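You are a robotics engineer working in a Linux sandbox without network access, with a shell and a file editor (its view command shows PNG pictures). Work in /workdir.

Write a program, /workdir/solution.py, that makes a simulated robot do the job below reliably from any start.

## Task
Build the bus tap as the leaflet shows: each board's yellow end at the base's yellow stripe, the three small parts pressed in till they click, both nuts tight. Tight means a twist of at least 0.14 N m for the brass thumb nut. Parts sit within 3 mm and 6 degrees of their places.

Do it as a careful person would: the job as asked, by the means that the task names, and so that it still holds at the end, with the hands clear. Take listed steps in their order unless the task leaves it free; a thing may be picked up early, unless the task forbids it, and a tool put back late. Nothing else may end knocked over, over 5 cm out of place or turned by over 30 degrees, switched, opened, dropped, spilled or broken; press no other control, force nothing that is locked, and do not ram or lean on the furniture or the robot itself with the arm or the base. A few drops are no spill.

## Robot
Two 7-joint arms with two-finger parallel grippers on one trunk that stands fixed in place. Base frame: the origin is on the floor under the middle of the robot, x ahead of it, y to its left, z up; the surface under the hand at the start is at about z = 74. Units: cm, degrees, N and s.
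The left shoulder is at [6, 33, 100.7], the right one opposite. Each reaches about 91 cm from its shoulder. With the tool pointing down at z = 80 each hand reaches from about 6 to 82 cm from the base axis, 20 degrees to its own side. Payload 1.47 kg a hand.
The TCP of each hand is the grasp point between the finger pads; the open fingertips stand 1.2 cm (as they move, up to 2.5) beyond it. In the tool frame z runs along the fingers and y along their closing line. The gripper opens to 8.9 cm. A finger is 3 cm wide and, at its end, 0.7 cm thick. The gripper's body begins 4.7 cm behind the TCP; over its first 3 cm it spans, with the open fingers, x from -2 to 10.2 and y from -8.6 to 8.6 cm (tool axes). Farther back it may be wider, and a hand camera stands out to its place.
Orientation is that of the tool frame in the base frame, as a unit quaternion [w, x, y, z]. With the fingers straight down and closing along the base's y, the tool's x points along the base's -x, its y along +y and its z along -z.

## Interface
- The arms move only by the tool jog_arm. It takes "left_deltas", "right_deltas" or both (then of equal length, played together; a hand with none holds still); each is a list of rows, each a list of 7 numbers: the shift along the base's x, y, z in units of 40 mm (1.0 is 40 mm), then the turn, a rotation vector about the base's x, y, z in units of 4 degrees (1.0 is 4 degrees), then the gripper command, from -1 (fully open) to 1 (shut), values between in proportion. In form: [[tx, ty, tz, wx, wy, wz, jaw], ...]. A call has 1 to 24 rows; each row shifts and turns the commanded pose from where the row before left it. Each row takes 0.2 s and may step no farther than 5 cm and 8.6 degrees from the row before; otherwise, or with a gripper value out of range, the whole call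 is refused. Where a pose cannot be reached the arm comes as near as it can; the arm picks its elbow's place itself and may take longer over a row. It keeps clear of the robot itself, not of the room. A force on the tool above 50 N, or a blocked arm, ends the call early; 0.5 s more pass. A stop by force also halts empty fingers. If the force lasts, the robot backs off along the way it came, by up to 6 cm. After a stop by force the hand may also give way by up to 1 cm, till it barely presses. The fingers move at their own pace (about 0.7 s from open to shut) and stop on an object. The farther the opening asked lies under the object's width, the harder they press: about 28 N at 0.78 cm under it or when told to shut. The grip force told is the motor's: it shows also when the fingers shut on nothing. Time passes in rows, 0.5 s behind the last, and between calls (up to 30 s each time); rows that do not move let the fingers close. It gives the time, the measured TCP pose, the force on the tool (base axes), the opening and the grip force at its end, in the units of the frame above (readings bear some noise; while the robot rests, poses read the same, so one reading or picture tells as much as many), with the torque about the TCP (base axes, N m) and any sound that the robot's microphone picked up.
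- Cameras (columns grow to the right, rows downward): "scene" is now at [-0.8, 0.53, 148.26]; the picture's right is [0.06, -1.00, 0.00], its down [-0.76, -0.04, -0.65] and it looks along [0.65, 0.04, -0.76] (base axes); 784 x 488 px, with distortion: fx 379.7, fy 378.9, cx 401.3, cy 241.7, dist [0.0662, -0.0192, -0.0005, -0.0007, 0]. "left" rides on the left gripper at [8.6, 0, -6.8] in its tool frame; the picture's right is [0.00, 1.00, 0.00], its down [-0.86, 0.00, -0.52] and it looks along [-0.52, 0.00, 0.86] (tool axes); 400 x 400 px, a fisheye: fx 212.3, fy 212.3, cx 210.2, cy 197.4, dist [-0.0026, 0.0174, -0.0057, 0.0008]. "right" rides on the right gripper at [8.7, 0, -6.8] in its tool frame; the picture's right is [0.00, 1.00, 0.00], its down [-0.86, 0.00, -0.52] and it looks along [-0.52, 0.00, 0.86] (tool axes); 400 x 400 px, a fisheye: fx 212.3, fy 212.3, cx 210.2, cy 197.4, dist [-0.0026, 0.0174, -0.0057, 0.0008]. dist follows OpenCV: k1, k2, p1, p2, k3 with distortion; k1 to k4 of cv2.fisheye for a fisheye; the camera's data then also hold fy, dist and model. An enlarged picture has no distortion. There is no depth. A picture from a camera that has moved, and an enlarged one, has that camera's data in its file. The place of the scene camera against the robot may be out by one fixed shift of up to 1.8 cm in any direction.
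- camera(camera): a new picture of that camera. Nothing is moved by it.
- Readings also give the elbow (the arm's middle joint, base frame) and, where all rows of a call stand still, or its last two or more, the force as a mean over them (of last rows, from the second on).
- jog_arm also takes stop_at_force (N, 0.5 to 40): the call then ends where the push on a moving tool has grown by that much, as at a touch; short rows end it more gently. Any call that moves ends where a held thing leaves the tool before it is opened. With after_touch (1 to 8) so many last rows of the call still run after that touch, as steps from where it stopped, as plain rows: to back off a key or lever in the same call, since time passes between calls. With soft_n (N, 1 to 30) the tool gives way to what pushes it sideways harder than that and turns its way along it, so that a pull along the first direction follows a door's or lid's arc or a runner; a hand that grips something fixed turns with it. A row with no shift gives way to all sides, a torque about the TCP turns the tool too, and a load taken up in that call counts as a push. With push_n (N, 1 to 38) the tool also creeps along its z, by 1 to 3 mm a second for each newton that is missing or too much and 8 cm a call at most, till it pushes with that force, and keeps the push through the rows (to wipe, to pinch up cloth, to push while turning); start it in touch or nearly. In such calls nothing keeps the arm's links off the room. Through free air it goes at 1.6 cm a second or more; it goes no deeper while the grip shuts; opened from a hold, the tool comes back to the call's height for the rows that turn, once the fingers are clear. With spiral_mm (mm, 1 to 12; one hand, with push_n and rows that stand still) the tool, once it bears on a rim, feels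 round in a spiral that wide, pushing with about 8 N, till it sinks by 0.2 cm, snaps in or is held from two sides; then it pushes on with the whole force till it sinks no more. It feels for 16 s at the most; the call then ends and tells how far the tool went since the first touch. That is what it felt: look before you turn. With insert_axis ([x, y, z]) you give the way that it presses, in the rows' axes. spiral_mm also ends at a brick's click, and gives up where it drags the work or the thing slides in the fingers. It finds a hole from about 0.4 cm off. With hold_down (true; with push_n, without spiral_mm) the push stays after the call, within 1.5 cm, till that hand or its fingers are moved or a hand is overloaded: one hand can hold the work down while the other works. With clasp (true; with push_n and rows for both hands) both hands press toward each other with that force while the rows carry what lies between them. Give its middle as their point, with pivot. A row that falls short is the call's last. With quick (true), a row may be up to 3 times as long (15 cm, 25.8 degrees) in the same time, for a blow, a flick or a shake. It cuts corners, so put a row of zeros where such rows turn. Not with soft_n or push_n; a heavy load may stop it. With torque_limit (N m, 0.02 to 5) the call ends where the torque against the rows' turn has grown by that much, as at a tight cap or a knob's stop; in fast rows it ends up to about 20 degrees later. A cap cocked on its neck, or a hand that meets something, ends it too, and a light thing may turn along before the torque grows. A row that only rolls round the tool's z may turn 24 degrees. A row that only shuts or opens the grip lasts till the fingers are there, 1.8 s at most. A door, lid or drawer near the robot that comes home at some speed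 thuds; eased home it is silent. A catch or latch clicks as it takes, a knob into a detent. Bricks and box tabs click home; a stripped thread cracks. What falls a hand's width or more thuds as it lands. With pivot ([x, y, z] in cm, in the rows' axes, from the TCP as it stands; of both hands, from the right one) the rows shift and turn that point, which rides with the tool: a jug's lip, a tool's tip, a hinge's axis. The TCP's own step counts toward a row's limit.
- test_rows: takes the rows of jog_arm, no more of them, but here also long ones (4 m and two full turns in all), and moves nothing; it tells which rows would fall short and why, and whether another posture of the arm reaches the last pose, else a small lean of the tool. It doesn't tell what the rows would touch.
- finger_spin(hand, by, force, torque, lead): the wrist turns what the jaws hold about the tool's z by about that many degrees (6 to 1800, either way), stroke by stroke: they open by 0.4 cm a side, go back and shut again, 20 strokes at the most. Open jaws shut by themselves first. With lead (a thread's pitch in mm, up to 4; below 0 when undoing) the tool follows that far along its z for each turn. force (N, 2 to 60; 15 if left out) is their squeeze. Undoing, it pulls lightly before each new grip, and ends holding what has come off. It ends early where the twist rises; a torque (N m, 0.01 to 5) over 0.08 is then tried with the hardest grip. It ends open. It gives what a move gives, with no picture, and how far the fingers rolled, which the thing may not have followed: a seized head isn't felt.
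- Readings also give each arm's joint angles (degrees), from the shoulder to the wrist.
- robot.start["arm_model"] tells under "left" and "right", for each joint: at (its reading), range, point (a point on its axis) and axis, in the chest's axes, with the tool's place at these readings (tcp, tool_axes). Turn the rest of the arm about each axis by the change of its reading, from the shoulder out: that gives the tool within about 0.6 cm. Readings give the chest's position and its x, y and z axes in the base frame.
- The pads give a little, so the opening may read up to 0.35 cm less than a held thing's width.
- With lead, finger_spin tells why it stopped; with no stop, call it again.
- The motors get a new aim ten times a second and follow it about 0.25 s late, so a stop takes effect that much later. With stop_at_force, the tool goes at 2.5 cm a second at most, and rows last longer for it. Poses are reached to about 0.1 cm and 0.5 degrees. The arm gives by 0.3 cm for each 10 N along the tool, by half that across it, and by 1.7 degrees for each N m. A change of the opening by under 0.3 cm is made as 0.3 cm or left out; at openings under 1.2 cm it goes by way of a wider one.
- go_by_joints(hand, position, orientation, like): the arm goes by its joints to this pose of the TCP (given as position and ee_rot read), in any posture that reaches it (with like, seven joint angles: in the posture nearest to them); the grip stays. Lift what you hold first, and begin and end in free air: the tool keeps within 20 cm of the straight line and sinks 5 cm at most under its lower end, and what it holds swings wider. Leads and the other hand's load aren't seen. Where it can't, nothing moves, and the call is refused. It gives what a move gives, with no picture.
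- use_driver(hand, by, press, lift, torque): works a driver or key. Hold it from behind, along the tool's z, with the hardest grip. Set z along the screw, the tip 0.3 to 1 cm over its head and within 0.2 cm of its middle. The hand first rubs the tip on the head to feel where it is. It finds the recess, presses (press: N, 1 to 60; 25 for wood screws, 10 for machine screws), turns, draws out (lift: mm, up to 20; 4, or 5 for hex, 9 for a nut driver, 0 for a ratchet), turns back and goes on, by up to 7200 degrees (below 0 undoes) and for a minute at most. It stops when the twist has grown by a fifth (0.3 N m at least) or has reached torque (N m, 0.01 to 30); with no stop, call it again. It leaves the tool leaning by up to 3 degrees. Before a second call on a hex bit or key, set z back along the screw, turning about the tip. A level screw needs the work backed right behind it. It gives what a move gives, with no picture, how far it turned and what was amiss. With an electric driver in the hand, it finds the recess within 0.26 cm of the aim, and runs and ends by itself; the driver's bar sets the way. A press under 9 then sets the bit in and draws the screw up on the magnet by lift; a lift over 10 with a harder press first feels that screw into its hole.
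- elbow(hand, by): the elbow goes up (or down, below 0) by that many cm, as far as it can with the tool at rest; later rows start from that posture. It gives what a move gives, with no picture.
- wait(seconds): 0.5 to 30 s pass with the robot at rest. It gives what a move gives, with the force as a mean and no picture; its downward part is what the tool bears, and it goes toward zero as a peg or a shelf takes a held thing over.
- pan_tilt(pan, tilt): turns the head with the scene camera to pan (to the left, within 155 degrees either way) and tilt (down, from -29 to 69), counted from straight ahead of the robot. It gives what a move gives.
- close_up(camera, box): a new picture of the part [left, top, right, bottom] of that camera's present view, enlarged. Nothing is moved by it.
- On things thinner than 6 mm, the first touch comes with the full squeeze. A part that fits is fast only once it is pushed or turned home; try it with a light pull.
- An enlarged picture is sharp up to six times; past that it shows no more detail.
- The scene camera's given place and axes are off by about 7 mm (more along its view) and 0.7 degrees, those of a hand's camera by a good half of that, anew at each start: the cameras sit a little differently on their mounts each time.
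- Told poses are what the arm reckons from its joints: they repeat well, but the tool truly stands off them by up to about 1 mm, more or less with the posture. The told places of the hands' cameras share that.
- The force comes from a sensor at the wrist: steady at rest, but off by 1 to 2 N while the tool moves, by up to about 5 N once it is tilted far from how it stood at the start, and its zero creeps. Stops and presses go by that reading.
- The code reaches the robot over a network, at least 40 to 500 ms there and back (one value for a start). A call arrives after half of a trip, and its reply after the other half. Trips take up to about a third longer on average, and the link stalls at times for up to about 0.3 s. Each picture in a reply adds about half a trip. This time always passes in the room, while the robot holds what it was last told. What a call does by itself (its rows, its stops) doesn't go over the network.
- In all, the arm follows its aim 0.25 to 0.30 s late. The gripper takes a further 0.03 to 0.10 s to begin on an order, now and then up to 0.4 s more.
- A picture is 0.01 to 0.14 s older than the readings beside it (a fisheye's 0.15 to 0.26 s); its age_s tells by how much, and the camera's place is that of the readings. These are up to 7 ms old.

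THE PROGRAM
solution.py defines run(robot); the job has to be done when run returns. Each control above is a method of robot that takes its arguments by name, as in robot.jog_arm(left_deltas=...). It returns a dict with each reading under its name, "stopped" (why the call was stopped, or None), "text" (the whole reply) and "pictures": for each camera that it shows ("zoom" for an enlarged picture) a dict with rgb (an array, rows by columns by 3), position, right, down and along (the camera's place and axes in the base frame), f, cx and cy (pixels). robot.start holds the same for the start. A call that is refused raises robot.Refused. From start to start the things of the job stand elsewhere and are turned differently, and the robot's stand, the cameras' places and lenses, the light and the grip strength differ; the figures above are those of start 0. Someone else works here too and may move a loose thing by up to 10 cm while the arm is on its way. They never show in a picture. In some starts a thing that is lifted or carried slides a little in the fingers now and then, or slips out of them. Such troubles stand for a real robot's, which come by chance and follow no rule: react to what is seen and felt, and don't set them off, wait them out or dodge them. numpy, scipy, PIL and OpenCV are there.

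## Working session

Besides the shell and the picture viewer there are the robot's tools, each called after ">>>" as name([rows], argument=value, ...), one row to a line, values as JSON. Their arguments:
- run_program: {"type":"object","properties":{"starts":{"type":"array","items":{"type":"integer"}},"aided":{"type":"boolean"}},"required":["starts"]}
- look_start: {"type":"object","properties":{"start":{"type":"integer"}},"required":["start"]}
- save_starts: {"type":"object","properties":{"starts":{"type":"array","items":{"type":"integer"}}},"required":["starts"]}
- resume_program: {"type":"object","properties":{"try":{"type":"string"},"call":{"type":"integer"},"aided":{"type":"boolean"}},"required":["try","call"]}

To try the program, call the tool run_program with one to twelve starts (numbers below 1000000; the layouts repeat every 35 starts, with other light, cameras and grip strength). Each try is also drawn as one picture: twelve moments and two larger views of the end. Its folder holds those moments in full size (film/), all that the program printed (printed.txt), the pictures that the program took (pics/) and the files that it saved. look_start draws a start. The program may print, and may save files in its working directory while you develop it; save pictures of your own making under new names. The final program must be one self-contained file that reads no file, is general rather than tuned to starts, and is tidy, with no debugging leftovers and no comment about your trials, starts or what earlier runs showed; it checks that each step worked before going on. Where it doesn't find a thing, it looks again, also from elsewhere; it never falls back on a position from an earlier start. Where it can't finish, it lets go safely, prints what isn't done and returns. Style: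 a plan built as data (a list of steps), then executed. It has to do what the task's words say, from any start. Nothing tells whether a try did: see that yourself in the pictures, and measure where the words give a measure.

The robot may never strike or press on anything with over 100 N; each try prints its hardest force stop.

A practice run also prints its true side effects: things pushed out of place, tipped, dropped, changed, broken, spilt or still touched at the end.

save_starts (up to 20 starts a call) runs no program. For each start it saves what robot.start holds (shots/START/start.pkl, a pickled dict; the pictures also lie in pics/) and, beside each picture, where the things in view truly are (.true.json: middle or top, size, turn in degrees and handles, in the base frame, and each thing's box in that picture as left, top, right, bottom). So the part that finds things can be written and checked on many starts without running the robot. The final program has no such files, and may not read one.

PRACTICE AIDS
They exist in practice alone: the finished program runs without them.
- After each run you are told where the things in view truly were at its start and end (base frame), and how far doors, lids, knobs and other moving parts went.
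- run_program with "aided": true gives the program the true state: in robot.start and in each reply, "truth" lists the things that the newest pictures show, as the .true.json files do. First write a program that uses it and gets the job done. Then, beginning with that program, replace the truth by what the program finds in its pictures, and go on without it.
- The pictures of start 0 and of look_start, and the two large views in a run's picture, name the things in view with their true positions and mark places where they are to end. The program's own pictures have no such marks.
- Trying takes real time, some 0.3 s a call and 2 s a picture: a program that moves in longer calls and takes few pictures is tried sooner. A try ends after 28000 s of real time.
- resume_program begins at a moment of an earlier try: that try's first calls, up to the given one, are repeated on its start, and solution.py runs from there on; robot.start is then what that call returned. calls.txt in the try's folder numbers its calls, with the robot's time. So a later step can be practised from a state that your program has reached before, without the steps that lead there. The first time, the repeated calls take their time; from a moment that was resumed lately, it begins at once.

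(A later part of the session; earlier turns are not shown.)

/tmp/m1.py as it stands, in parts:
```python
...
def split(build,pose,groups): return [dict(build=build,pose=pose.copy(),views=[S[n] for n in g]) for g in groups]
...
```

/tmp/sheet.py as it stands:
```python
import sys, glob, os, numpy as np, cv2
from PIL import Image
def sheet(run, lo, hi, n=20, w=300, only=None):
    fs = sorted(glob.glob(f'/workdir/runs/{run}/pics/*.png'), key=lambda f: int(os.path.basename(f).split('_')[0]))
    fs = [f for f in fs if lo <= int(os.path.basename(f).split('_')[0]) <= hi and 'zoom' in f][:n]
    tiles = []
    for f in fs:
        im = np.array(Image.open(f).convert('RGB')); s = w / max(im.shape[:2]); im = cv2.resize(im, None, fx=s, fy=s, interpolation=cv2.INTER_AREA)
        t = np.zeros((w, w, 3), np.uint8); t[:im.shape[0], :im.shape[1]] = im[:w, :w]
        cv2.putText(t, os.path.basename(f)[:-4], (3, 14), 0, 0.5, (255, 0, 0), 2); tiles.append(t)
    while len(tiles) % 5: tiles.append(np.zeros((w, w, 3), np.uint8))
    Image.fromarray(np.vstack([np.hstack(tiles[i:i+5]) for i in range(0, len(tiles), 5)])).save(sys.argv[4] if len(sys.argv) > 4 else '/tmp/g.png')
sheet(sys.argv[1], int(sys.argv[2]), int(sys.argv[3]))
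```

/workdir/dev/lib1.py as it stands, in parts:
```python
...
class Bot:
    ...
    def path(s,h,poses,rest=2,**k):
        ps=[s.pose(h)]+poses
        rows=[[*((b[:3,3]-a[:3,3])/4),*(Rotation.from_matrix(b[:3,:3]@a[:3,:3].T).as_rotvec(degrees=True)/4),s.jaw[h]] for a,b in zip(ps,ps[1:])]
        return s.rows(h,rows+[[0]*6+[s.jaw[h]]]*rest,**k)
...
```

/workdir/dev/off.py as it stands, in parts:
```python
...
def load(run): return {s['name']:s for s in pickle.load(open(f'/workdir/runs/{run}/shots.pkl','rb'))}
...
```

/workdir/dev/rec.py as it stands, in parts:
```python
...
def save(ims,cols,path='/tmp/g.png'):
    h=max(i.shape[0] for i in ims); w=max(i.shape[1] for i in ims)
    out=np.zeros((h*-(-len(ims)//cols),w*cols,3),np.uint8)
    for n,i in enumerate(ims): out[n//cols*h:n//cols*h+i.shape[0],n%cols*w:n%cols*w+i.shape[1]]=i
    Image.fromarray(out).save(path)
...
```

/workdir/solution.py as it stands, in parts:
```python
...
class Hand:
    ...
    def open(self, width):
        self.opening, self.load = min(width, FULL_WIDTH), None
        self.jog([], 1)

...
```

>>> run_program(starts=[526,529,533,536,539,542,546,550,553,557])

```text
start 526: the program ran to its end; ended at 1720 s after 773 calls; force stops 0; side effects: none; picture: runs/046_start526/film.png
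truly, at the start (base frame, cm): bus tap base middle [54.0, -1.0, 78.2], turned -90.0 degrees; black interface board middle [56.9, 24.6, 76.1], turned -1.0 degrees; green driver board middle [57.1, 33.4, 76.1], turned -1.0 degrees; brown perfboard middle [47.0, 14.7, 74.9], turned -172.0 degrees; white spacer bar middle [70.9, -26.9, 75.4], turned -30.0 degrees; white spacer bar middle [51.1, -20.9, 75.4], turned -44.0 degrees; white spacer bar middle [51.7, -13.6, 75.4], turned 43.0 degrees; white spacer bar middle [35.5, -24.3, 75.2], turned 36.0 degrees; blue transceiver module middle [57.3, -13.6, 75.2], turned 178.0 degrees; red isolator module middle [42.1, -2.8, 75.0], turned -79.0 degrees; purple resistor plug middle [57.7, -21.0, 74.8], turned 154.0 degrees; brass thumb nut middle [62.9, 2.7, 74.9], turned -33.0 degrees; brass thumb nut middle [61.9, -4.9, 74.9], turned -8.0 degrees; teal battery cell middle [53.3, -38.5, 78.1], turned -90.0 degrees; board rest middle [57.2, 24.6, 74.9], turned -91.0 degrees; teal battery cell middle [57.3, -38.5, 78.1], turned -90.0 degrees
truly, at the end (base frame, cm): bus tap base middle [53.6, -1.3, 78.2], turned -90.0 degrees; black interface board middle [53.5, -1.0, 76.3], turned -90.0 degrees; green driver board middle [53.5, -1.0, 78.8], turned -90.0 degrees; brown perfboard middle [53.6, -1.0, 81.6], turned -90.0 degrees; white spacer bar middle [53.6, -5.6, 79.7], turned 90.0 degrees; white spacer bar middle [53.6, -5.6, 77.2], turned 90.0 degrees; white spacer bar middle [53.6, 3.0, 77.2], turned 90.0 degrees; white spacer bar middle [53.6, 3.0, 79.7], turned 90.0 degrees; blue transceiver module middle [53.5, 0.4, 77.1], turned -90.0 degrees; red isolator module middle [53.5, -3.0, 77.1], turned -90.0 degrees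; purple resistor plug middle [53.5, -2.7, 79.6], turned -90.0 degrees; brass thumb nut middle [55.6, -5.6, 81.8], turned -120.0 degrees; brass thumb nut middle [51.6, 3.0, 81.8], turned 52.0 degrees; teal battery cell middle [51.3, -43.3, 78.1], turned -90.0 degrees; red knurled nut middle [58.2, 62.1, 85.9], turned -90.0 degrees; teal battery cell middle [53.3, -38.5, 78.1], turned -90.0 degrees
Trouble: the spacer slipped out of the fingers.
Trouble: the spacer slipped out of the fingers.
The bus tap is built.

start 529: the program ran to its end; ended at 1645 s after 655 calls; force stops 0; side effects: none; picture: runs/046_start529/film.png
truly, at the start (base frame, cm): bus tap base middle [59.3, 10.8, 78.2], turned -94.0 degrees; black interface board middle [59.1, 33.2, 76.1], turned 11.0 degrees; green driver board middle [57.5, 41.9, 76.1], turned 11.0 degrees; brown perfboard middle [68.9, 19.7, 75.8], turned -89.0 degrees; white spacer bar middle [47.1, 5.5, 75.2], turned -102.0 degrees; white spacer bar middle [47.2, 10.9, 75.2], turned 163.0 degrees; white spacer bar middle [55.5, -2.7, 75.4], turned 70.0 degrees; white spacer bar middle [46.3, -2.8, 75.2], turned -23.0 degrees; blue transceiver module middle [63.0, -5.5, 75.2], turned -121.0 degrees; red isolator module middle [72.5, -15.2, 75.4], turned -175.0 degrees; purple resistor plug middle [62.5, -22.9, 74.8], turned -84.0 degrees; brass thumb nut middle [70.8, 10.4, 74.9], turned -119.0 degrees; teal battery cell middle [58.3, -28.5, 78.1], turned -90.0 degrees; teal battery cell middle [56.3, -33.3, 78.1], turned -90.0 degrees; teal battery cell middle [62.3, -28.5, 78.1], turned -90.0 degrees; teal battery cell middle [60.3, -33.3, 78.1], turned -90.0 degrees
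truly, at the end (base frame, cm): bus tap base middle [59.1, 10.8, 78.2], turned -97.0 degrees; black interface board middle [59.1, 11.0, 76.3], turned -97.0 degrees; green driver board middle [59.1, 11.0, 78.8], turned -97.0 degrees; brown perfboard middle [59.1, 11.0, 81.6], turned -97.0 degrees; white spacer bar middle [58.6, 6.5, 77.2], turned 83.0 degrees; white spacer bar middle [59.6, 15.0, 77.2], turned 83.0 degrees; white spacer bar middle [59.6, 15.0, 79.7], turned 83.0 degrees; white spacer bar middle [58.6, 6.5, 79.7], turned 83.0 degrees; blue transceiver module middle [59.2, 12.4, 77.1], turned -97.0 degrees; red isolator module middle [58.8, 9.0, 77.1], turned -97.0 degrees; purple resistor plug middle [58.9, 9.3, 79.6], turned 84.0 degrees; brass thumb nut middle [57.6, 15.3, 81.8], turned -74.0 degrees; brass thumb nut middle [60.6, 6.3, 81.8], turned 51.0 degrees; teal battery cell middle [56.3, -33.3, 78.1], turned -90.0 degrees; new gear middle [57.2, 57.1, 74.8], turned -90.0 degrees; teal battery cell middle [60.3, -33.3, 78.1], turned -90.0 degrees
Trouble: the nut is not tight.
The bus tap is built.

start 533: the program ran to its end; ended at 1637 s after 659 calls; force stops 0; side effects: none; picture: runs/046_start533/film.png
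truly, at the start (base frame, cm): bus tap base middle [56.1, 4.1, 78.2], turned 5.0 degrees; black interface board middle [57.4, 23.4, 76.1], turned -5.0 degrees; green driver board middle [58.3, 32.1, 76.1], turned -5.0 degrees; brown perfboard middle [70.2, 18.2, 75.6], turned -86.0 degrees; white spacer bar middle [69.6, -0.3, 75.4], turned 86.0 degrees; white spacer bar middle [62.5, -10.9, 75.4], turned -157.0 degrees; white spacer bar middle [65.1, -26.3, 75.4], turned 64.0 degrees; white spacer bar middle [69.2, 6.4, 75.4], turned -156.0 degrees; blue transceiver module middle [43.5, -5.1, 75.0], turned 75.0 degrees; red isolator module middle [46.3, -21.6, 75.0], turned 135.0 degrees; purple resistor plug middle [57.9, -19.2, 74.8], turned 155.0 degrees; brass thumb nut middle [72.3, 12.3, 74.9], turned 94.0 degrees; brass thumb nut middle [60.0, -4.1, 74.9], turned 82.0 degrees; teal battery cell middle [58.3, -33.5, 78.1], turned -90.0 degrees; teal battery cell middle [56.3, -38.3, 78.1], turned -90.0 degrees; teal battery cell middle [62.3, -33.5, 78.1], turned -90.0 degrees
truly, at the end (base frame, cm): bus tap base middle [56.0, 4.6, 78.1], turned 2.0 degrees; black interface board middle [55.6, 4.5, 76.2], turned 2.0 degrees; green driver board middle [55.6, 4.5, 78.7], turned 2.0 degrees; brown perfboard middle [55.6, 4.5, 81.5], turned 2.0 degrees; white spacer bar middle [60.3, 4.7, 77.1], turned 2.0 degrees; white spacer bar middle [60.2, 4.7, 79.7], turned -178.0 degrees; white spacer bar middle [51.7, 4.5, 77.0], turned 1.0 degrees; white spacer bar middle [51.7, 4.4, 79.5], turned 2.0 degrees; blue transceiver module middle [54.2, 4.5, 76.9], turned 2.0 degrees; red isolator module middle [57.6, 4.6, 77.0], turned 2.0 degrees; purple resistor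 plug middle [57.3, 4.6, 79.5], turned -179.0 degrees; brass thumb nut middle [51.7, 2.5, 81.6], turned 135.0 degrees; brass thumb nut middle [60.1, 6.7, 81.7], turned -146.0 degrees; teal battery cell middle [56.3, -38.3, 78.1], turned -90.0 degrees; new gear middle [57.2, 52.1, 74.8], turned -90.0 degrees; teal battery cell middle [60.3, -38.3, 78.1], turned -90.0 degrees
Trouble: the spacer slipped out of the fingers.
The bus tap is built.

start 536: the program ran to its end; ended at 1435 s after 678 calls; force stops 0; side effects: none; picture: runs/046_start536/film.png
truly, at the start (base frame, cm): bus tap base middle [59.8, 14.9, 78.2], turned -90.0 degrees; black interface board middle [64.8, 37.3, 76.1], turned -2.0 degrees; green driver board middle [65.1, 46.1, 76.1], turned -2.0 degrees; brown perfboard middle [49.2, 21.9, 74.9], turned 76.0 degrees; white spacer bar middle [62.9, -9.3, 75.4], turned -136.0 degrees; white spacer bar middle [59.0, 0.0, 75.4], turned -89.0 degrees; white spacer bar middle [55.7, -8.8, 75.4], turned 170.0 degrees; white spacer bar middle [72.6, 13.1, 75.4], turned -138.0 degrees; blue transceiver module middle [47.2, 0.8, 75.0], turned -81.0 degrees; red isolator module middle [43.9, -6.4, 75.0], turned -11.0 degrees; purple resistor plug middle [75.5, -7.3, 74.8], turned -115.0 degrees; brass thumb nut middle [72.0, 19.2, 74.9], turned 157.0 degrees; brass thumb nut middle [67.5, 14.2, 74.9], turned 0.0 degrees; teal battery cell middle [58.3, -23.5, 78.1], turned -90.0 degrees; teal battery cell middle [56.3, -28.3, 78.1], turned -90.0 degrees; teal battery cell middle [62.3, -23.5, 78.1], turned -90.0 degrees
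truly, at the end (base frame, cm): bus tap base middle [59.4, 14.9, 78.2], turned -90.0 degrees; black interface board middle [59.3, 15.2, 76.3], turned -90.0 degrees; green driver board middle [59.3, 15.2, 78.8], turned -90.0 degrees; brown perfboard middle [59.4, 15.2, 81.6], turned -90.0 degrees; white spacer bar middle [59.4, 19.2, 77.2], turned -90.0 degrees; white spacer bar middle [59.3, 10.6, 79.7], turned 90.0 degrees; white spacer bar middle [59.3, 10.6, 77.2], turned -91.0 degrees; white spacer bar middle [59.4, 19.2, 79.7], turned -90.0 degrees; blue transceiver module middle [59.3, 16.6, 77.1], turned -90.0 degrees; red isolator module middle [59.3, 13.2, 77.1], turned -90.0 degrees; brass thumb nut middle [61.4, 10.6, 81.8], turned -54.0 degrees; brass thumb nut middle [57.4, 19.2, 81.8], turned 96.0 degrees; teal battery cell middle [56.3, -28.3, 78.1], turned -90.0 degrees; new gear middle [57.2, 62.1, 74.8], turned -90.0 degrees; battery pack base middle [61.8, -52.2, 78.3], turned -90.0 degrees; teal battery cell middle [60.3, -28.3, 78.1], turned -90.0 degrees
The bus tap is built.

start 539: the program ran to its end; ended at 1729 s after 781 calls; force stops 0; side effects: none; picture: runs/046_start539/film.png
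truly, at the start (base frame, cm): bus tap base middle [62.2, 14.4, 78.2], turned -122.0 degrees; black interface board middle [67.0, 38.2, 76.1], turned -10.0 degrees; green driver board middle [68.6, 46.9, 76.1], turned -10.0 degrees; brown perfboard middle [65.4, 29.6, 76.3], turned -10.0 degrees; white spacer bar middle [76.9, 30.9, 75.4], turned 165.0 degrees; white spacer bar middle [82.4, -4.5, 75.4], turned 173.0 degrees; white spacer bar middle [61.4, -10.5, 75.4], turned 115.0 degrees; white spacer bar middle [69.1, -7.0, 75.4], turned 25.0 degrees; blue transceiver module middle [62.0, -4.4, 75.2], turned -93.0 degrees; red isolator module middle [82.8, -11.8, 75.2], turned 150.0 degrees; purple resistor plug middle [74.3, 11.6, 74.8], turned -134.0 degrees; brass thumb nut middle [76.9, 23.3, 74.9], turned 36.0 degrees; brass thumb nut middle [73.8, 18.2, 74.9], turned 52.0 degrees; teal battery cell middle [63.3, -23.5, 78.1], turned -90.0 degrees; teal battery cell middle [61.3, -28.3, 78.1], turned -90.0 degrees; teal battery cell middle [67.3, -23.5, 78.1], turned -90.0 degrees
truly, at the end (base frame, cm): bus tap base middle [62.0, 14.6, 78.2], turned -124.0 degrees; black interface board middle [62.1, 14.8, 76.3], turned -124.0 degrees; green driver board middle [62.1, 14.8, 78.8], turned -124.0 degrees; brown perfboard middle [62.1, 14.9, 81.6], turned -124.0 degrees; white spacer bar middle [59.5, 11.1, 77.2], turned -124.0 degrees; white spacer bar middle [64.3, 18.1, 79.7], turned 56.0 degrees; white spacer bar middle [64.3, 18.1, 77.2], turned 56.0 degrees; white spacer bar middle [59.5, 11.0, 79.7], turned 56.0 degrees; blue transceiver module middle [62.8, 16.0, 77.1], turned -124.0 degrees; purple resistor plug middle [61.2, 13.5, 79.6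], turned -124.0 degrees; brass thumb nut middle [61.2, 9.9, 81.8], turned 104.0 degrees; brass thumb nut middle [62.7, 19.3, 81.8], turned 161.0 degrees; teal battery cell middle [61.3, -28.3, 78.1], turned -90.0 degrees; new gear middle [62.2, 62.1, 74.8], turned -90.0 degrees; battery pack base middle [66.8, -52.2, 78.3], turned -90.0 degrees
The bus tap is built.

start 542: the program ran to its end; ended at 2013 s after 909 calls; force stops 0; side effects: none; picture: runs/046_start542/film.png
truly, at the start (base frame, cm): bus tap base middle [53.6, -7.9, 78.1], turned 170.0 degrees; black interface board middle [59.8, 23.9, 76.1], turned -3.0 degrees; green driver board middle [60.3, 32.7, 76.1], turned -3.0 degrees; brown perfboard middle [70.9, 10.1, 74.9], turned -91.0 degrees; white spacer bar middle [56.6, -33.8, 75.4], turned 88.0 degrees; white spacer bar middle [64.2, -23.6, 75.4], turned -166.0 degrees; white spacer bar middle [72.4, -32.5, 74.8], turned -89.0 degrees; white spacer bar middle [79.0, -27.1, 75.4], turned 174.0 degrees; blue transceiver module middle [64.8, -29.6, 75.2], turned -153.0 degrees; red isolator module middle [57.5, -27.5, 75.2], turned -72.0 degrees; purple resistor plug middle [57.3, -20.1, 74.8], turned -62.0 degrees; brass thumb nut middle [74.0, -2.4, 74.9], turned -85.0 degrees; brass thumb nut middle [55.6, 3.9, 74.9], turned 151.0 degrees; teal battery cell middle [58.3, -38.5, 78.1], turned -90.0 degrees; teal battery cell middle [56.3, -43.3, 78.1], turned -90.0 degrees; teal battery cell middle [62.3, -38.5, 78.1], turned -90.0 degrees
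truly, at the end (base frame, cm): bus tap base middle [53.4, -7.7, 78.1], turned 168.0 degrees; black interface board middle [53.6, -7.8, 76.2], turned 168.0 degrees; green driver board middle [53.6, -7.8, 78.7], turned 168.0 degrees; brown perfboard middle [53.6, -7.8, 81.5], turned 168.0 degrees; white spacer bar middle [49.2, -6.8, 77.0], turned 168.0 degrees; white spacer bar middle [57.5, -8.6, 79.7], turned 168.0 degrees; white spacer bar middle [57.5, -8.6, 77.1], turned 168.0 degrees; white spacer bar middle [49.1, -6.9, 79.5], turned 168.0 degrees; blue transceiver module middle [55.0, -8.1, 77.0], turned 168.0 degrees; red isolator module middle [51.7, -7.4, 76.9], turned 168.0 degrees; purple resistor plug middle [52.0, -7.4, 79.5], turned -12.0 degrees; brass thumb nut middle [57.9, -6.7, 81.7], turned 172.0 degrees; brass thumb nut middle [48.7, -8.8, 81.6], turned -161.0 degrees; teal battery cell middle [56.3, -43.3, 78.1], turned -90.0 degrees; teal battery cell middle [58.3, -38.5, 78.1], turned -90.0 degrees; red knurled nut middle [63.2, 62.1, 85.9], turned -90.0 degrees
Trouble: the spacer slipped out of the fingers.
Trouble: the purple plug slipped out of the fingers.
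The bus tap is built.

start 546: the program ran to its end; ended at 1813 s after 782 calls; force stops 0; side effects: none; picture: runs/046_start546/film.png
truly, at the start (base frame, cm): bus tap base middle [55.6, -4.0, 78.1], turned -88.0 degrees; black interface board middle [62.5, 23.1, 76.1], turned -3.0 degrees; green driver board middle [63.0, 31.9, 76.1], turned -3.0 degrees; brown perfboard middle [65.1, 11.4, 76.3], turned 89.0 degrees; white spacer bar middle [89.0, -22.5, 75.4], turned 159.0 degrees; white spacer bar middle [67.9, -16.0, 75.4], turned 3.0 degrees; white spacer bar middle [69.6, 2.3, 75.4], turned 95.0 degrees; white spacer bar middle [64.6, -22.9, 75.4], turned 27.0 degrees; blue transceiver module middle [56.3, -15.4, 75.2], turned 83.0 degrees; red isolator module middle [72.6, 15.4, 75.2], turned -88.0 degrees; purple resistor plug middle [67.6, -5.9, 74.8], turned -81.0 degrees; brass thumb nut middle [73.7, 9.2, 74.9], turned 115.0 degrees; brass thumb nut middle [75.2, -1.5, 74.9], turned -56.0 degrees; board rest middle [62.8, 23.1, 74.9], turned -93.0 degrees; teal battery cell middle [63.3, -38.5, 78.1], turned -90.0 degrees; teal battery cell middle [61.3, -43.3, 78.1], turned -90.0 degrees
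truly, at the end (base frame, cm): bus tap base middle [55.2, -3.8, 78.1], turned -91.0 degrees; black interface board middle [55.2, -3.5, 76.2], turned -91.0 degrees; green driver board middle [55.2, -3.6, 78.7], turned -91.0 degrees; brown perfboard middle [55.0, -3.5, 81.5], turned -91.0 degrees; white spacer bar middle [55.2, 0.4, 79.6], turned -91.0 degrees; white spacer bar middle [55.2, 0.4, 77.1], turned 89.0 degrees; white spacer bar middle [55.0, -8.1, 79.6], turned 89.0 degrees; white spacer bar middle [55.1, -8.1, 77.1], turned 90.0 degrees; blue transceiver module middle [55.1, -2.1, 77.0], turned -91.0 degrees; red isolator module middle [55.1, -5.5, 77.0], turned -91.0 degrees; purple resistor plug middle [55.1, -5.3, 79.5], turned 89.0 degrees; brass thumb nut middle [57.0, -8.1, 81.7], turned -110.0 degrees; brass thumb nut middle [53.1, 0.5, 81.6], turned 35.0 degrees; teal battery cell middle [61.3, -43.3, 78.1], turned -90.0 degrees; teal battery cell middle [63.3, -38.5, 78.1], turned -90.0 degrees; new gear middle [62.2, 47.1, 74.8], turned -90.0 degrees
Trouble: the fingers did not get hold of the spacer.
The bus tap is built.

start 550: the program ran to its end; ended at 1579 s after 719 calls; force stops 0; side effects: none; picture: runs/046_start550/film.png
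truly, at the start (base frame, cm): bus tap base middle [54.8, 9.9, 78.2], turned -90.0 degrees; black interface board middle [54.9, 32.4, 76.1], turned 10.0 degrees; green driver board middle [53.4, 41.1, 76.1], turned 10.0 degrees; brown perfboard middle [66.8, 23.9, 75.9], turned -106.0 degrees; white spacer bar middle [54.2, -7.0, 75.4], turned -62.0 degrees; white spacer bar middle [78.0, -19.9, 75.4], turned -43.0 degrees; white spacer bar middle [47.3, 11.3, 75.4], turned -27.0 degrees; white spacer bar middle [58.9, -20.0, 75.4], turned -2.0 degrees; blue transceiver module middle [62.6, -15.5, 75.4], turned 3.0 degrees; red isolator module middle [43.5, -24.8, 75.0], turned 115.0 degrees; purple resistor plug middle [48.3, -14.7, 74.8], turned -119.0 degrees; brass thumb nut middle [65.5, 27.5, 74.9], turned 92.0 degrees; brass thumb nut middle [69.0, 8.8, 74.9], turned -86.0 degrees; teal battery cell middle [53.3, -28.5, 78.1], turned -90.0 degrees; teal battery cell middle [57.3, -28.5, 78.1], turned -90.0 degrees; teal battery cell middle [51.3, -33.3, 78.1], turned -90.0 degrees
truly, at the end (base frame, cm): bus tap base middle [54.6, 9.9, 78.2], turned -91.0 degrees; black interface board middle [54.6, 10.1, 76.3], turned -91.0 degrees; green driver board middle [54.5, 10.2, 78.8], turned -91.0 degrees; brown perfboard middle [54.6, 10.1, 81.6], turned -91.0 degrees; white spacer bar middle [54.7, 14.2, 77.2], turned -91.0 degrees; white spacer bar middle [54.6, 14.1, 79.7], turned 89.0 degrees; white spacer bar middle [54.5, 5.6, 77.2], turned 89.0 degrees; white spacer bar middle [54.5, 5.6, 79.7], turned -91.0 degrees; blue transceiver module middle [54.6, 11.6, 77.1], turned -91.0 degrees; red isolator module middle [54.5, 8.2, 77.1], turned -91.0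 degrees; purple resistor plug middle [54.5, 8.5, 79.6], turned 89.0 degrees; brass thumb nut middle [52.7, 14.2, 81.8], turned -81.0 degrees; brass thumb nut middle [56.5, 5.5, 81.8], turned 94.0 degrees; teal battery cell middle [51.3, -33.3, 78.1], turned -90.0 degrees; new gear middle [52.2, 57.1, 74.8], turned -90.0 degrees; teal battery cell middle [55.3, -33.3, 78.1], turned -90.0 degrees
Trouble: the purple plug is no longer where it was.
Trouble: the purple plug slipped out of the fingers.
The bus tap is built.

start 553: the program ran to its end; ended at 1393 s after 681 calls; force stops 0; side effects: none; picture: runs/046_start553/film.png
truly, at the start (base frame, cm): bus tap base middle [59.8, 4.9, 78.2], turned -90.0 degrees; black interface board middle [60.6, 28.5, 76.1], turned -4.0 degrees; green driver board middle [61.2, 37.3, 76.1], turned -4.0 degrees; brown perfboard middle [57.1, 19.2, 76.3], turned -36.0 degrees; white spacer bar middle [64.7, -18.8, 75.4], turned 6.0 degrees; white spacer bar middle [54.7, -17.3, 75.4], turned 44.0 degrees; white spacer bar middle [62.9, -7.4, 75.4], turned 160.0 degrees; white spacer bar middle [50.2, -21.8, 75.4], turned -90.0 degrees; blue transceiver module middle [48.2, 5.0, 75.0], turned 172.0 degrees; red isolator module middle [73.4, 11.5, 75.2], turned -144.0 degrees; purple resistor plug middle [74.9, -19.2, 74.8], turned -40.0 degrees; brass thumb nut middle [67.8, 11.7, 74.9], turned 38.0 degrees; brass thumb nut middle [72.0, 6.0, 74.9], turned 0.0 degrees; teal battery cell middle [58.3, -33.5, 78.1], turned -90.0 degrees; module stand middle [69.8, -12.6, 74.8], turned -90.0 degrees; teal battery cell middle [62.3, -33.5, 78.1], turned -90.0 degrees
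truly, at the end (base frame, cm): bus tap base middle [59.5, 4.9, 78.2], turned -91.0 degrees; black interface board middle [59.5, 5.3, 76.3], turned -91.0 degrees; green driver board middle [59.5, 5.2, 78.8], turned -91.0 degrees; brown perfboard middle [59.5, 5.2, 81.6], turned -91.0 degrees; white spacer bar middle [59.5, 0.6, 79.7], turned 89.0 degrees; white spacer bar middle [59.6, 9.2, 77.2], turned 88.0 degrees; white spacer bar middle [59.6, 9.2, 79.7], turned -91.0 degrees; white spacer bar middle [59.4, 0.6, 77.2], turned -91.0 degrees; blue transceiver module middle [59.5, 6.7, 77.1], turned -91.0 degrees; red isolator module middle [59.4, 3.3, 77.1], turned -91.0 degrees; purple resistor plug middle [59.5, 3.5, 79.6], turned 89.0 degrees; brass thumb nut middle [57.6, 9.3, 81.8], turned -168.0 degrees; brass thumb nut middle [61.4, 0.6, 81.8], turned 146.0 degrees; teal battery cell middle [56.3, -38.3, 78.1], turned -90.0 degrees; new gear middle [57.2, 52.1, 74.8], turned -90.0 degrees; teal battery cell middle [60.3, -38.3, 78.1], turned -90.0 degrees
The bus tap is built.

start 557: the program ran to its end; ended at 1407 s after 679 calls; force stops 0; side effects: none; picture: runs/046_start557/film.png
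truly, at the start (base frame, cm): bus tap base middle [60.8, 5.3, 78.2], turned -89.0 degrees; black interface board middle [63.1, 32.8, 76.1], turned 5.0 degrees; green driver board middle [62.3, 41.6, 76.1], turned 5.0 degrees; brown perfboard middle [48.6, 25.7, 74.9], turned 13.0 degrees; white spacer bar middle [47.3, 12.0, 75.2], turned -110.0 degrees; white spacer bar middle [61.1, -8.8, 75.4], turned -44.0 degrees; white spacer bar middle [44.1, -3.5, 75.2], turned -22.0 degrees; white spacer bar middle [53.9, -12.6, 75.4], turned -7.0 degrees; blue transceiver module middle [68.9, 4.2, 75.2], turned -59.0 degrees; red isolator module middle [55.7, -6.7, 75.2], turned 66.0 degrees; purple resistor plug middle [39.0, -1.3, 74.6], turned -24.0 degrees; brass thumb nut middle [65.9, 17.2, 74.9], turned 77.0 degrees; brass thumb nut middle [71.3, 14.3, 74.9], turned 114.0 degrees; teal battery cell middle [58.3, -28.5, 78.1], turned -90.0 degrees; board rest middle [63.4, 32.8, 74.9], turned -85.0 degrees; teal battery cell middle [56.3, -33.3, 78.1], turned -90.0 degrees
truly, at the end (base frame, cm): bus tap base middle [60.2, 5.3, 78.2], turned -92.0 degrees; black interface board middle [60.2, 5.5, 76.3], turned -92.0 degrees; green driver board middle [60.2, 5.6, 78.8], turned -92.0 degrees; brown perfboard middle [60.2, 5.5, 81.6], turned -92.0 degrees; white spacer bar middle [60.3, 9.6, 79.7], turned 88.0 degrees; white spacer bar middle [60.3, 9.5, 77.2], turned 88.0 degrees; white spacer bar middle [60.1, 1.0, 79.7], turned -91.0 degrees; white spacer bar middle [60.1, 1.0, 77.2], turned 88.0 degrees; blue transceiver module middle [60.2, 6.9, 77.1], turned -92.0 degrees; red isolator module middle [60.1, 3.5, 77.1], turned -92.0 degrees; purple resistor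 plug middle [60.1, 3.9, 79.6], turned -92.0 degrees; brass thumb nut middle [62.1, 0.9, 81.8], turned 27.0 degrees; brass thumb nut middle [58.3, 9.6, 81.8], turned -88.0 degrees; teal battery cell middle [56.3, -33.3, 78.1], turned -90.0 degrees; new gear middle [57.2, 57.1, 74.8], turned -90.0 degrees; teal battery cell middle [60.3, -33.3, 78.1], turned -90.0 degrees
Trouble: the fingers did not get hold of the blue module.
Trouble: the blue module is no longer where it was.
The bus tap is built.
```

```bash
cd /workdir; cmp solution.py runs/046_start557/solution.py && echo "solution.py is the tested file"; python3 - <<'EOF'
import glob, os, json, numpy as np, cv2
from PIL import Image
tiles = []
for run, spans in (('046_start536', [(0.55, 0.80), (0.93, 1.0)]), ('046_start539', [(0.20, 0.45), (0.93, 1.0)])):
    fs = sorted(glob.glob(f'runs/{run}/pics/*_zoom.png'), key=lambda f: int(os.path.basename(f).split('_')[0]))
    base = np.array([59.4, 14.9, 78.0] if '536' in run else [62.0, 14.6, 78.0])
    for (a, b), n in zip(spans, (7, 3)):
        good = []
        for f in fs[int(a*len(fs)):int(b*len(fs))]:
            p = json.load(open(f[:-4] + '.json')); d = base - p['position']
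            if np.linalg.norm(d) < 40 and d @ p['along'] / np.linalg.norm(d) > 0.97 and -d[2] / np.linalg.norm(d) < 0.88: good.append(f)
        for f in [good[i] for i in np.unique(np.linspace(0, len(good) - 1, n).astype(int))]:
            t = cv2.resize(np.array(Image.open(f).convert('RGB')), (300, 300), interpolation=cv2.INTER_AREA)
            cv2.putText(t, run[-3:] + ' ' + os.path.basename(f)[:3], (3, 16), 0, 0.6, (255, 0, 0), 2); tiles.append(t)
    while len(tiles) % 5: tiles.append(np.zeros((300, 300, 3), np.uint8))
Image.fromarray(np.vstack([np.hstack(tiles[i:i+5]) for i in range(0, len(tiles), 5)])).save('/tmp/g.png')
EOF
grep -h slipped runs/046_*/printed.txt | wc -l; grep -l slipped runs/046_*/printed.txt | wc -l
```

```text
solution.py is the tested file
6
4
```

View /tmp/g.png

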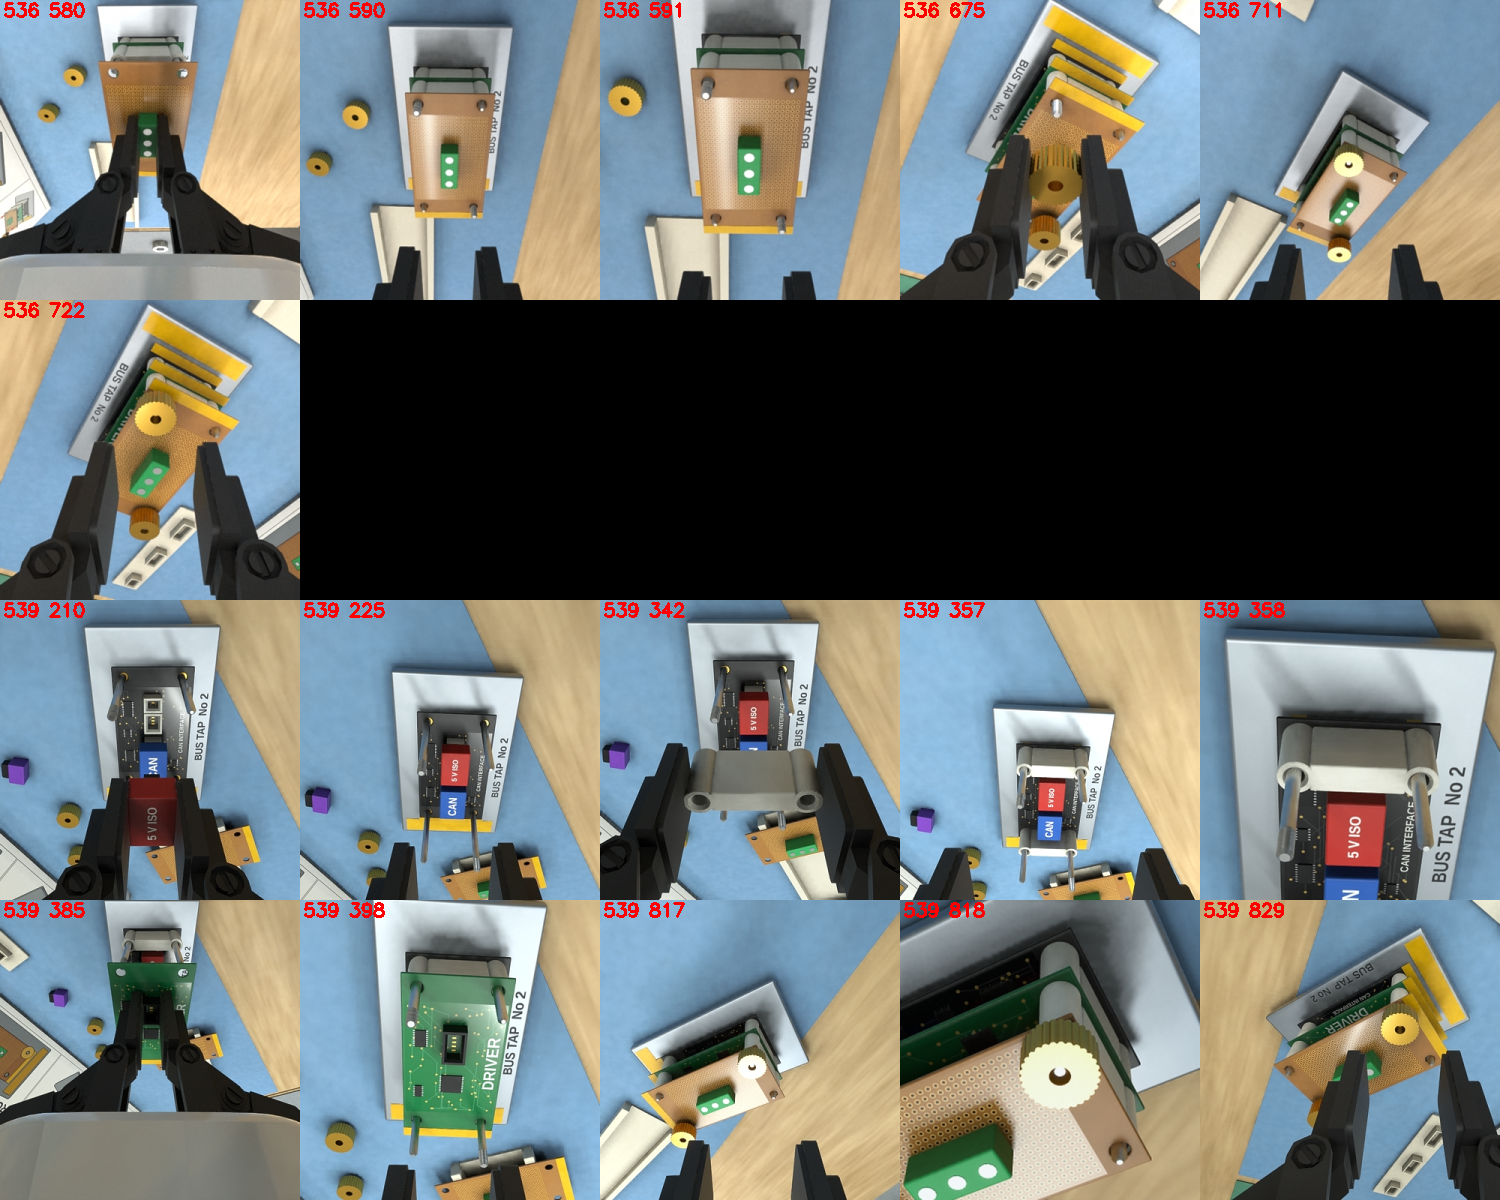

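```bash
cd /workdir; python3 /tmp/sheet.py 046_start536 425 560 /tmp/g.png
```

```text
(no output)
```

View /tmp/g.png

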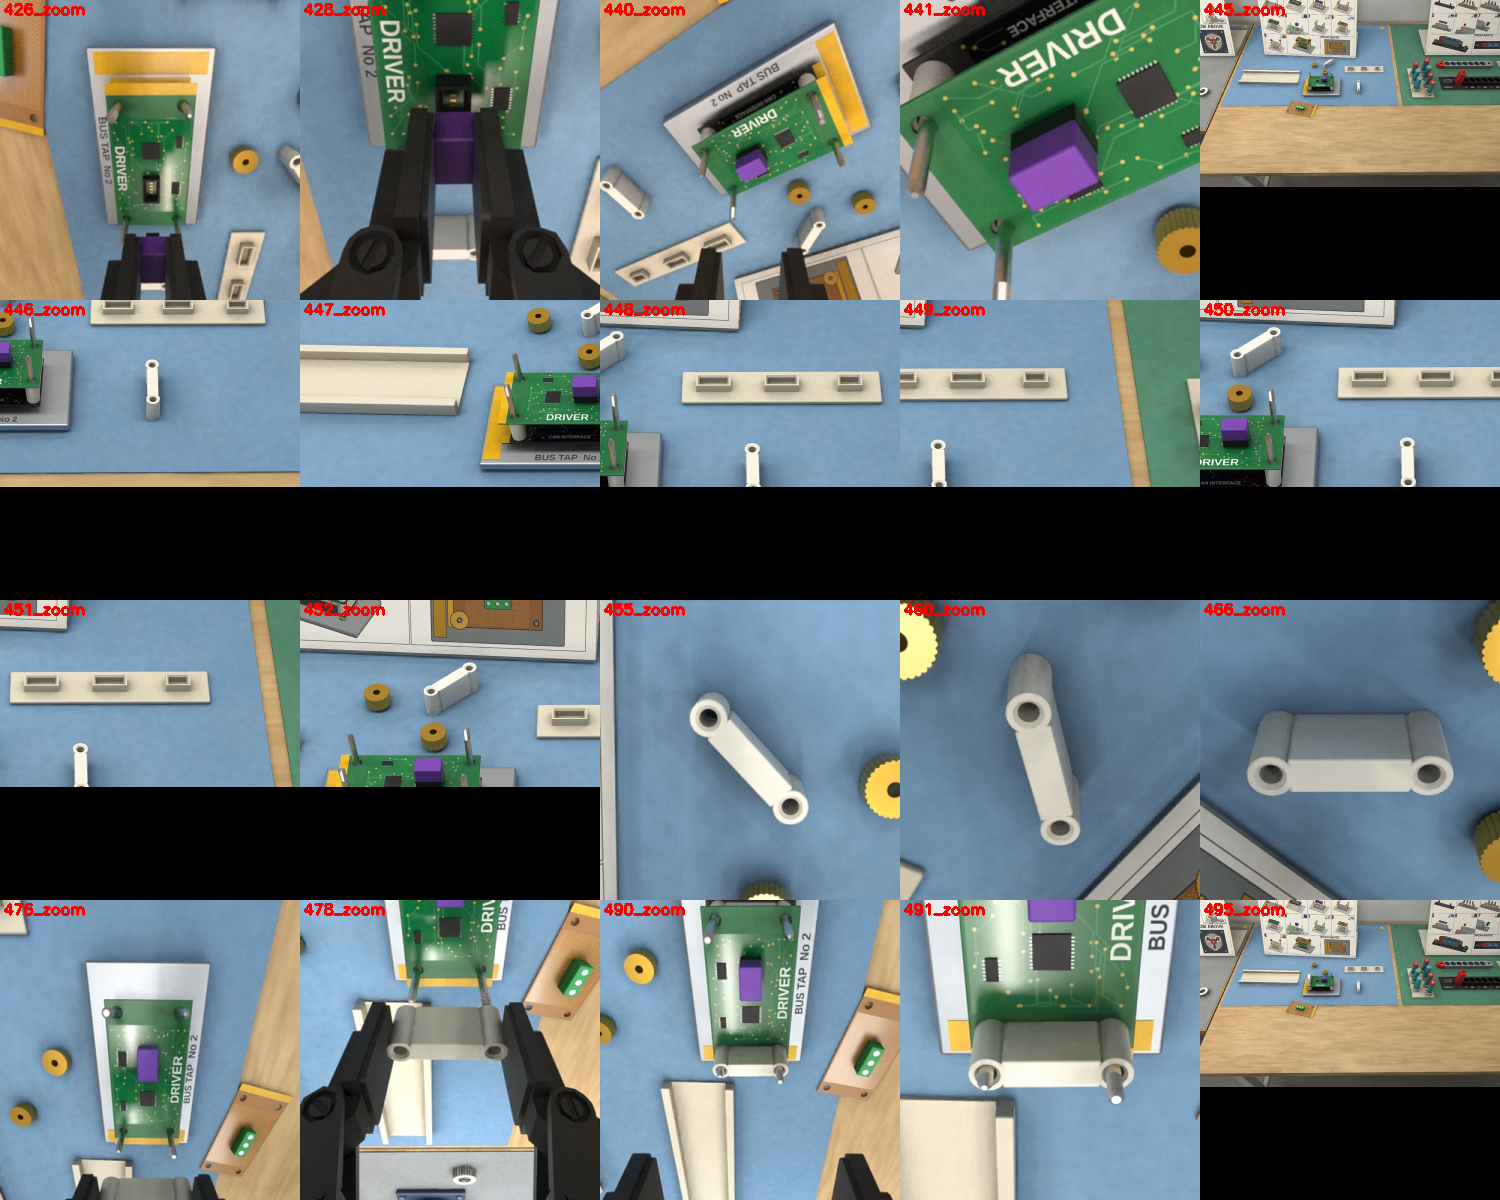

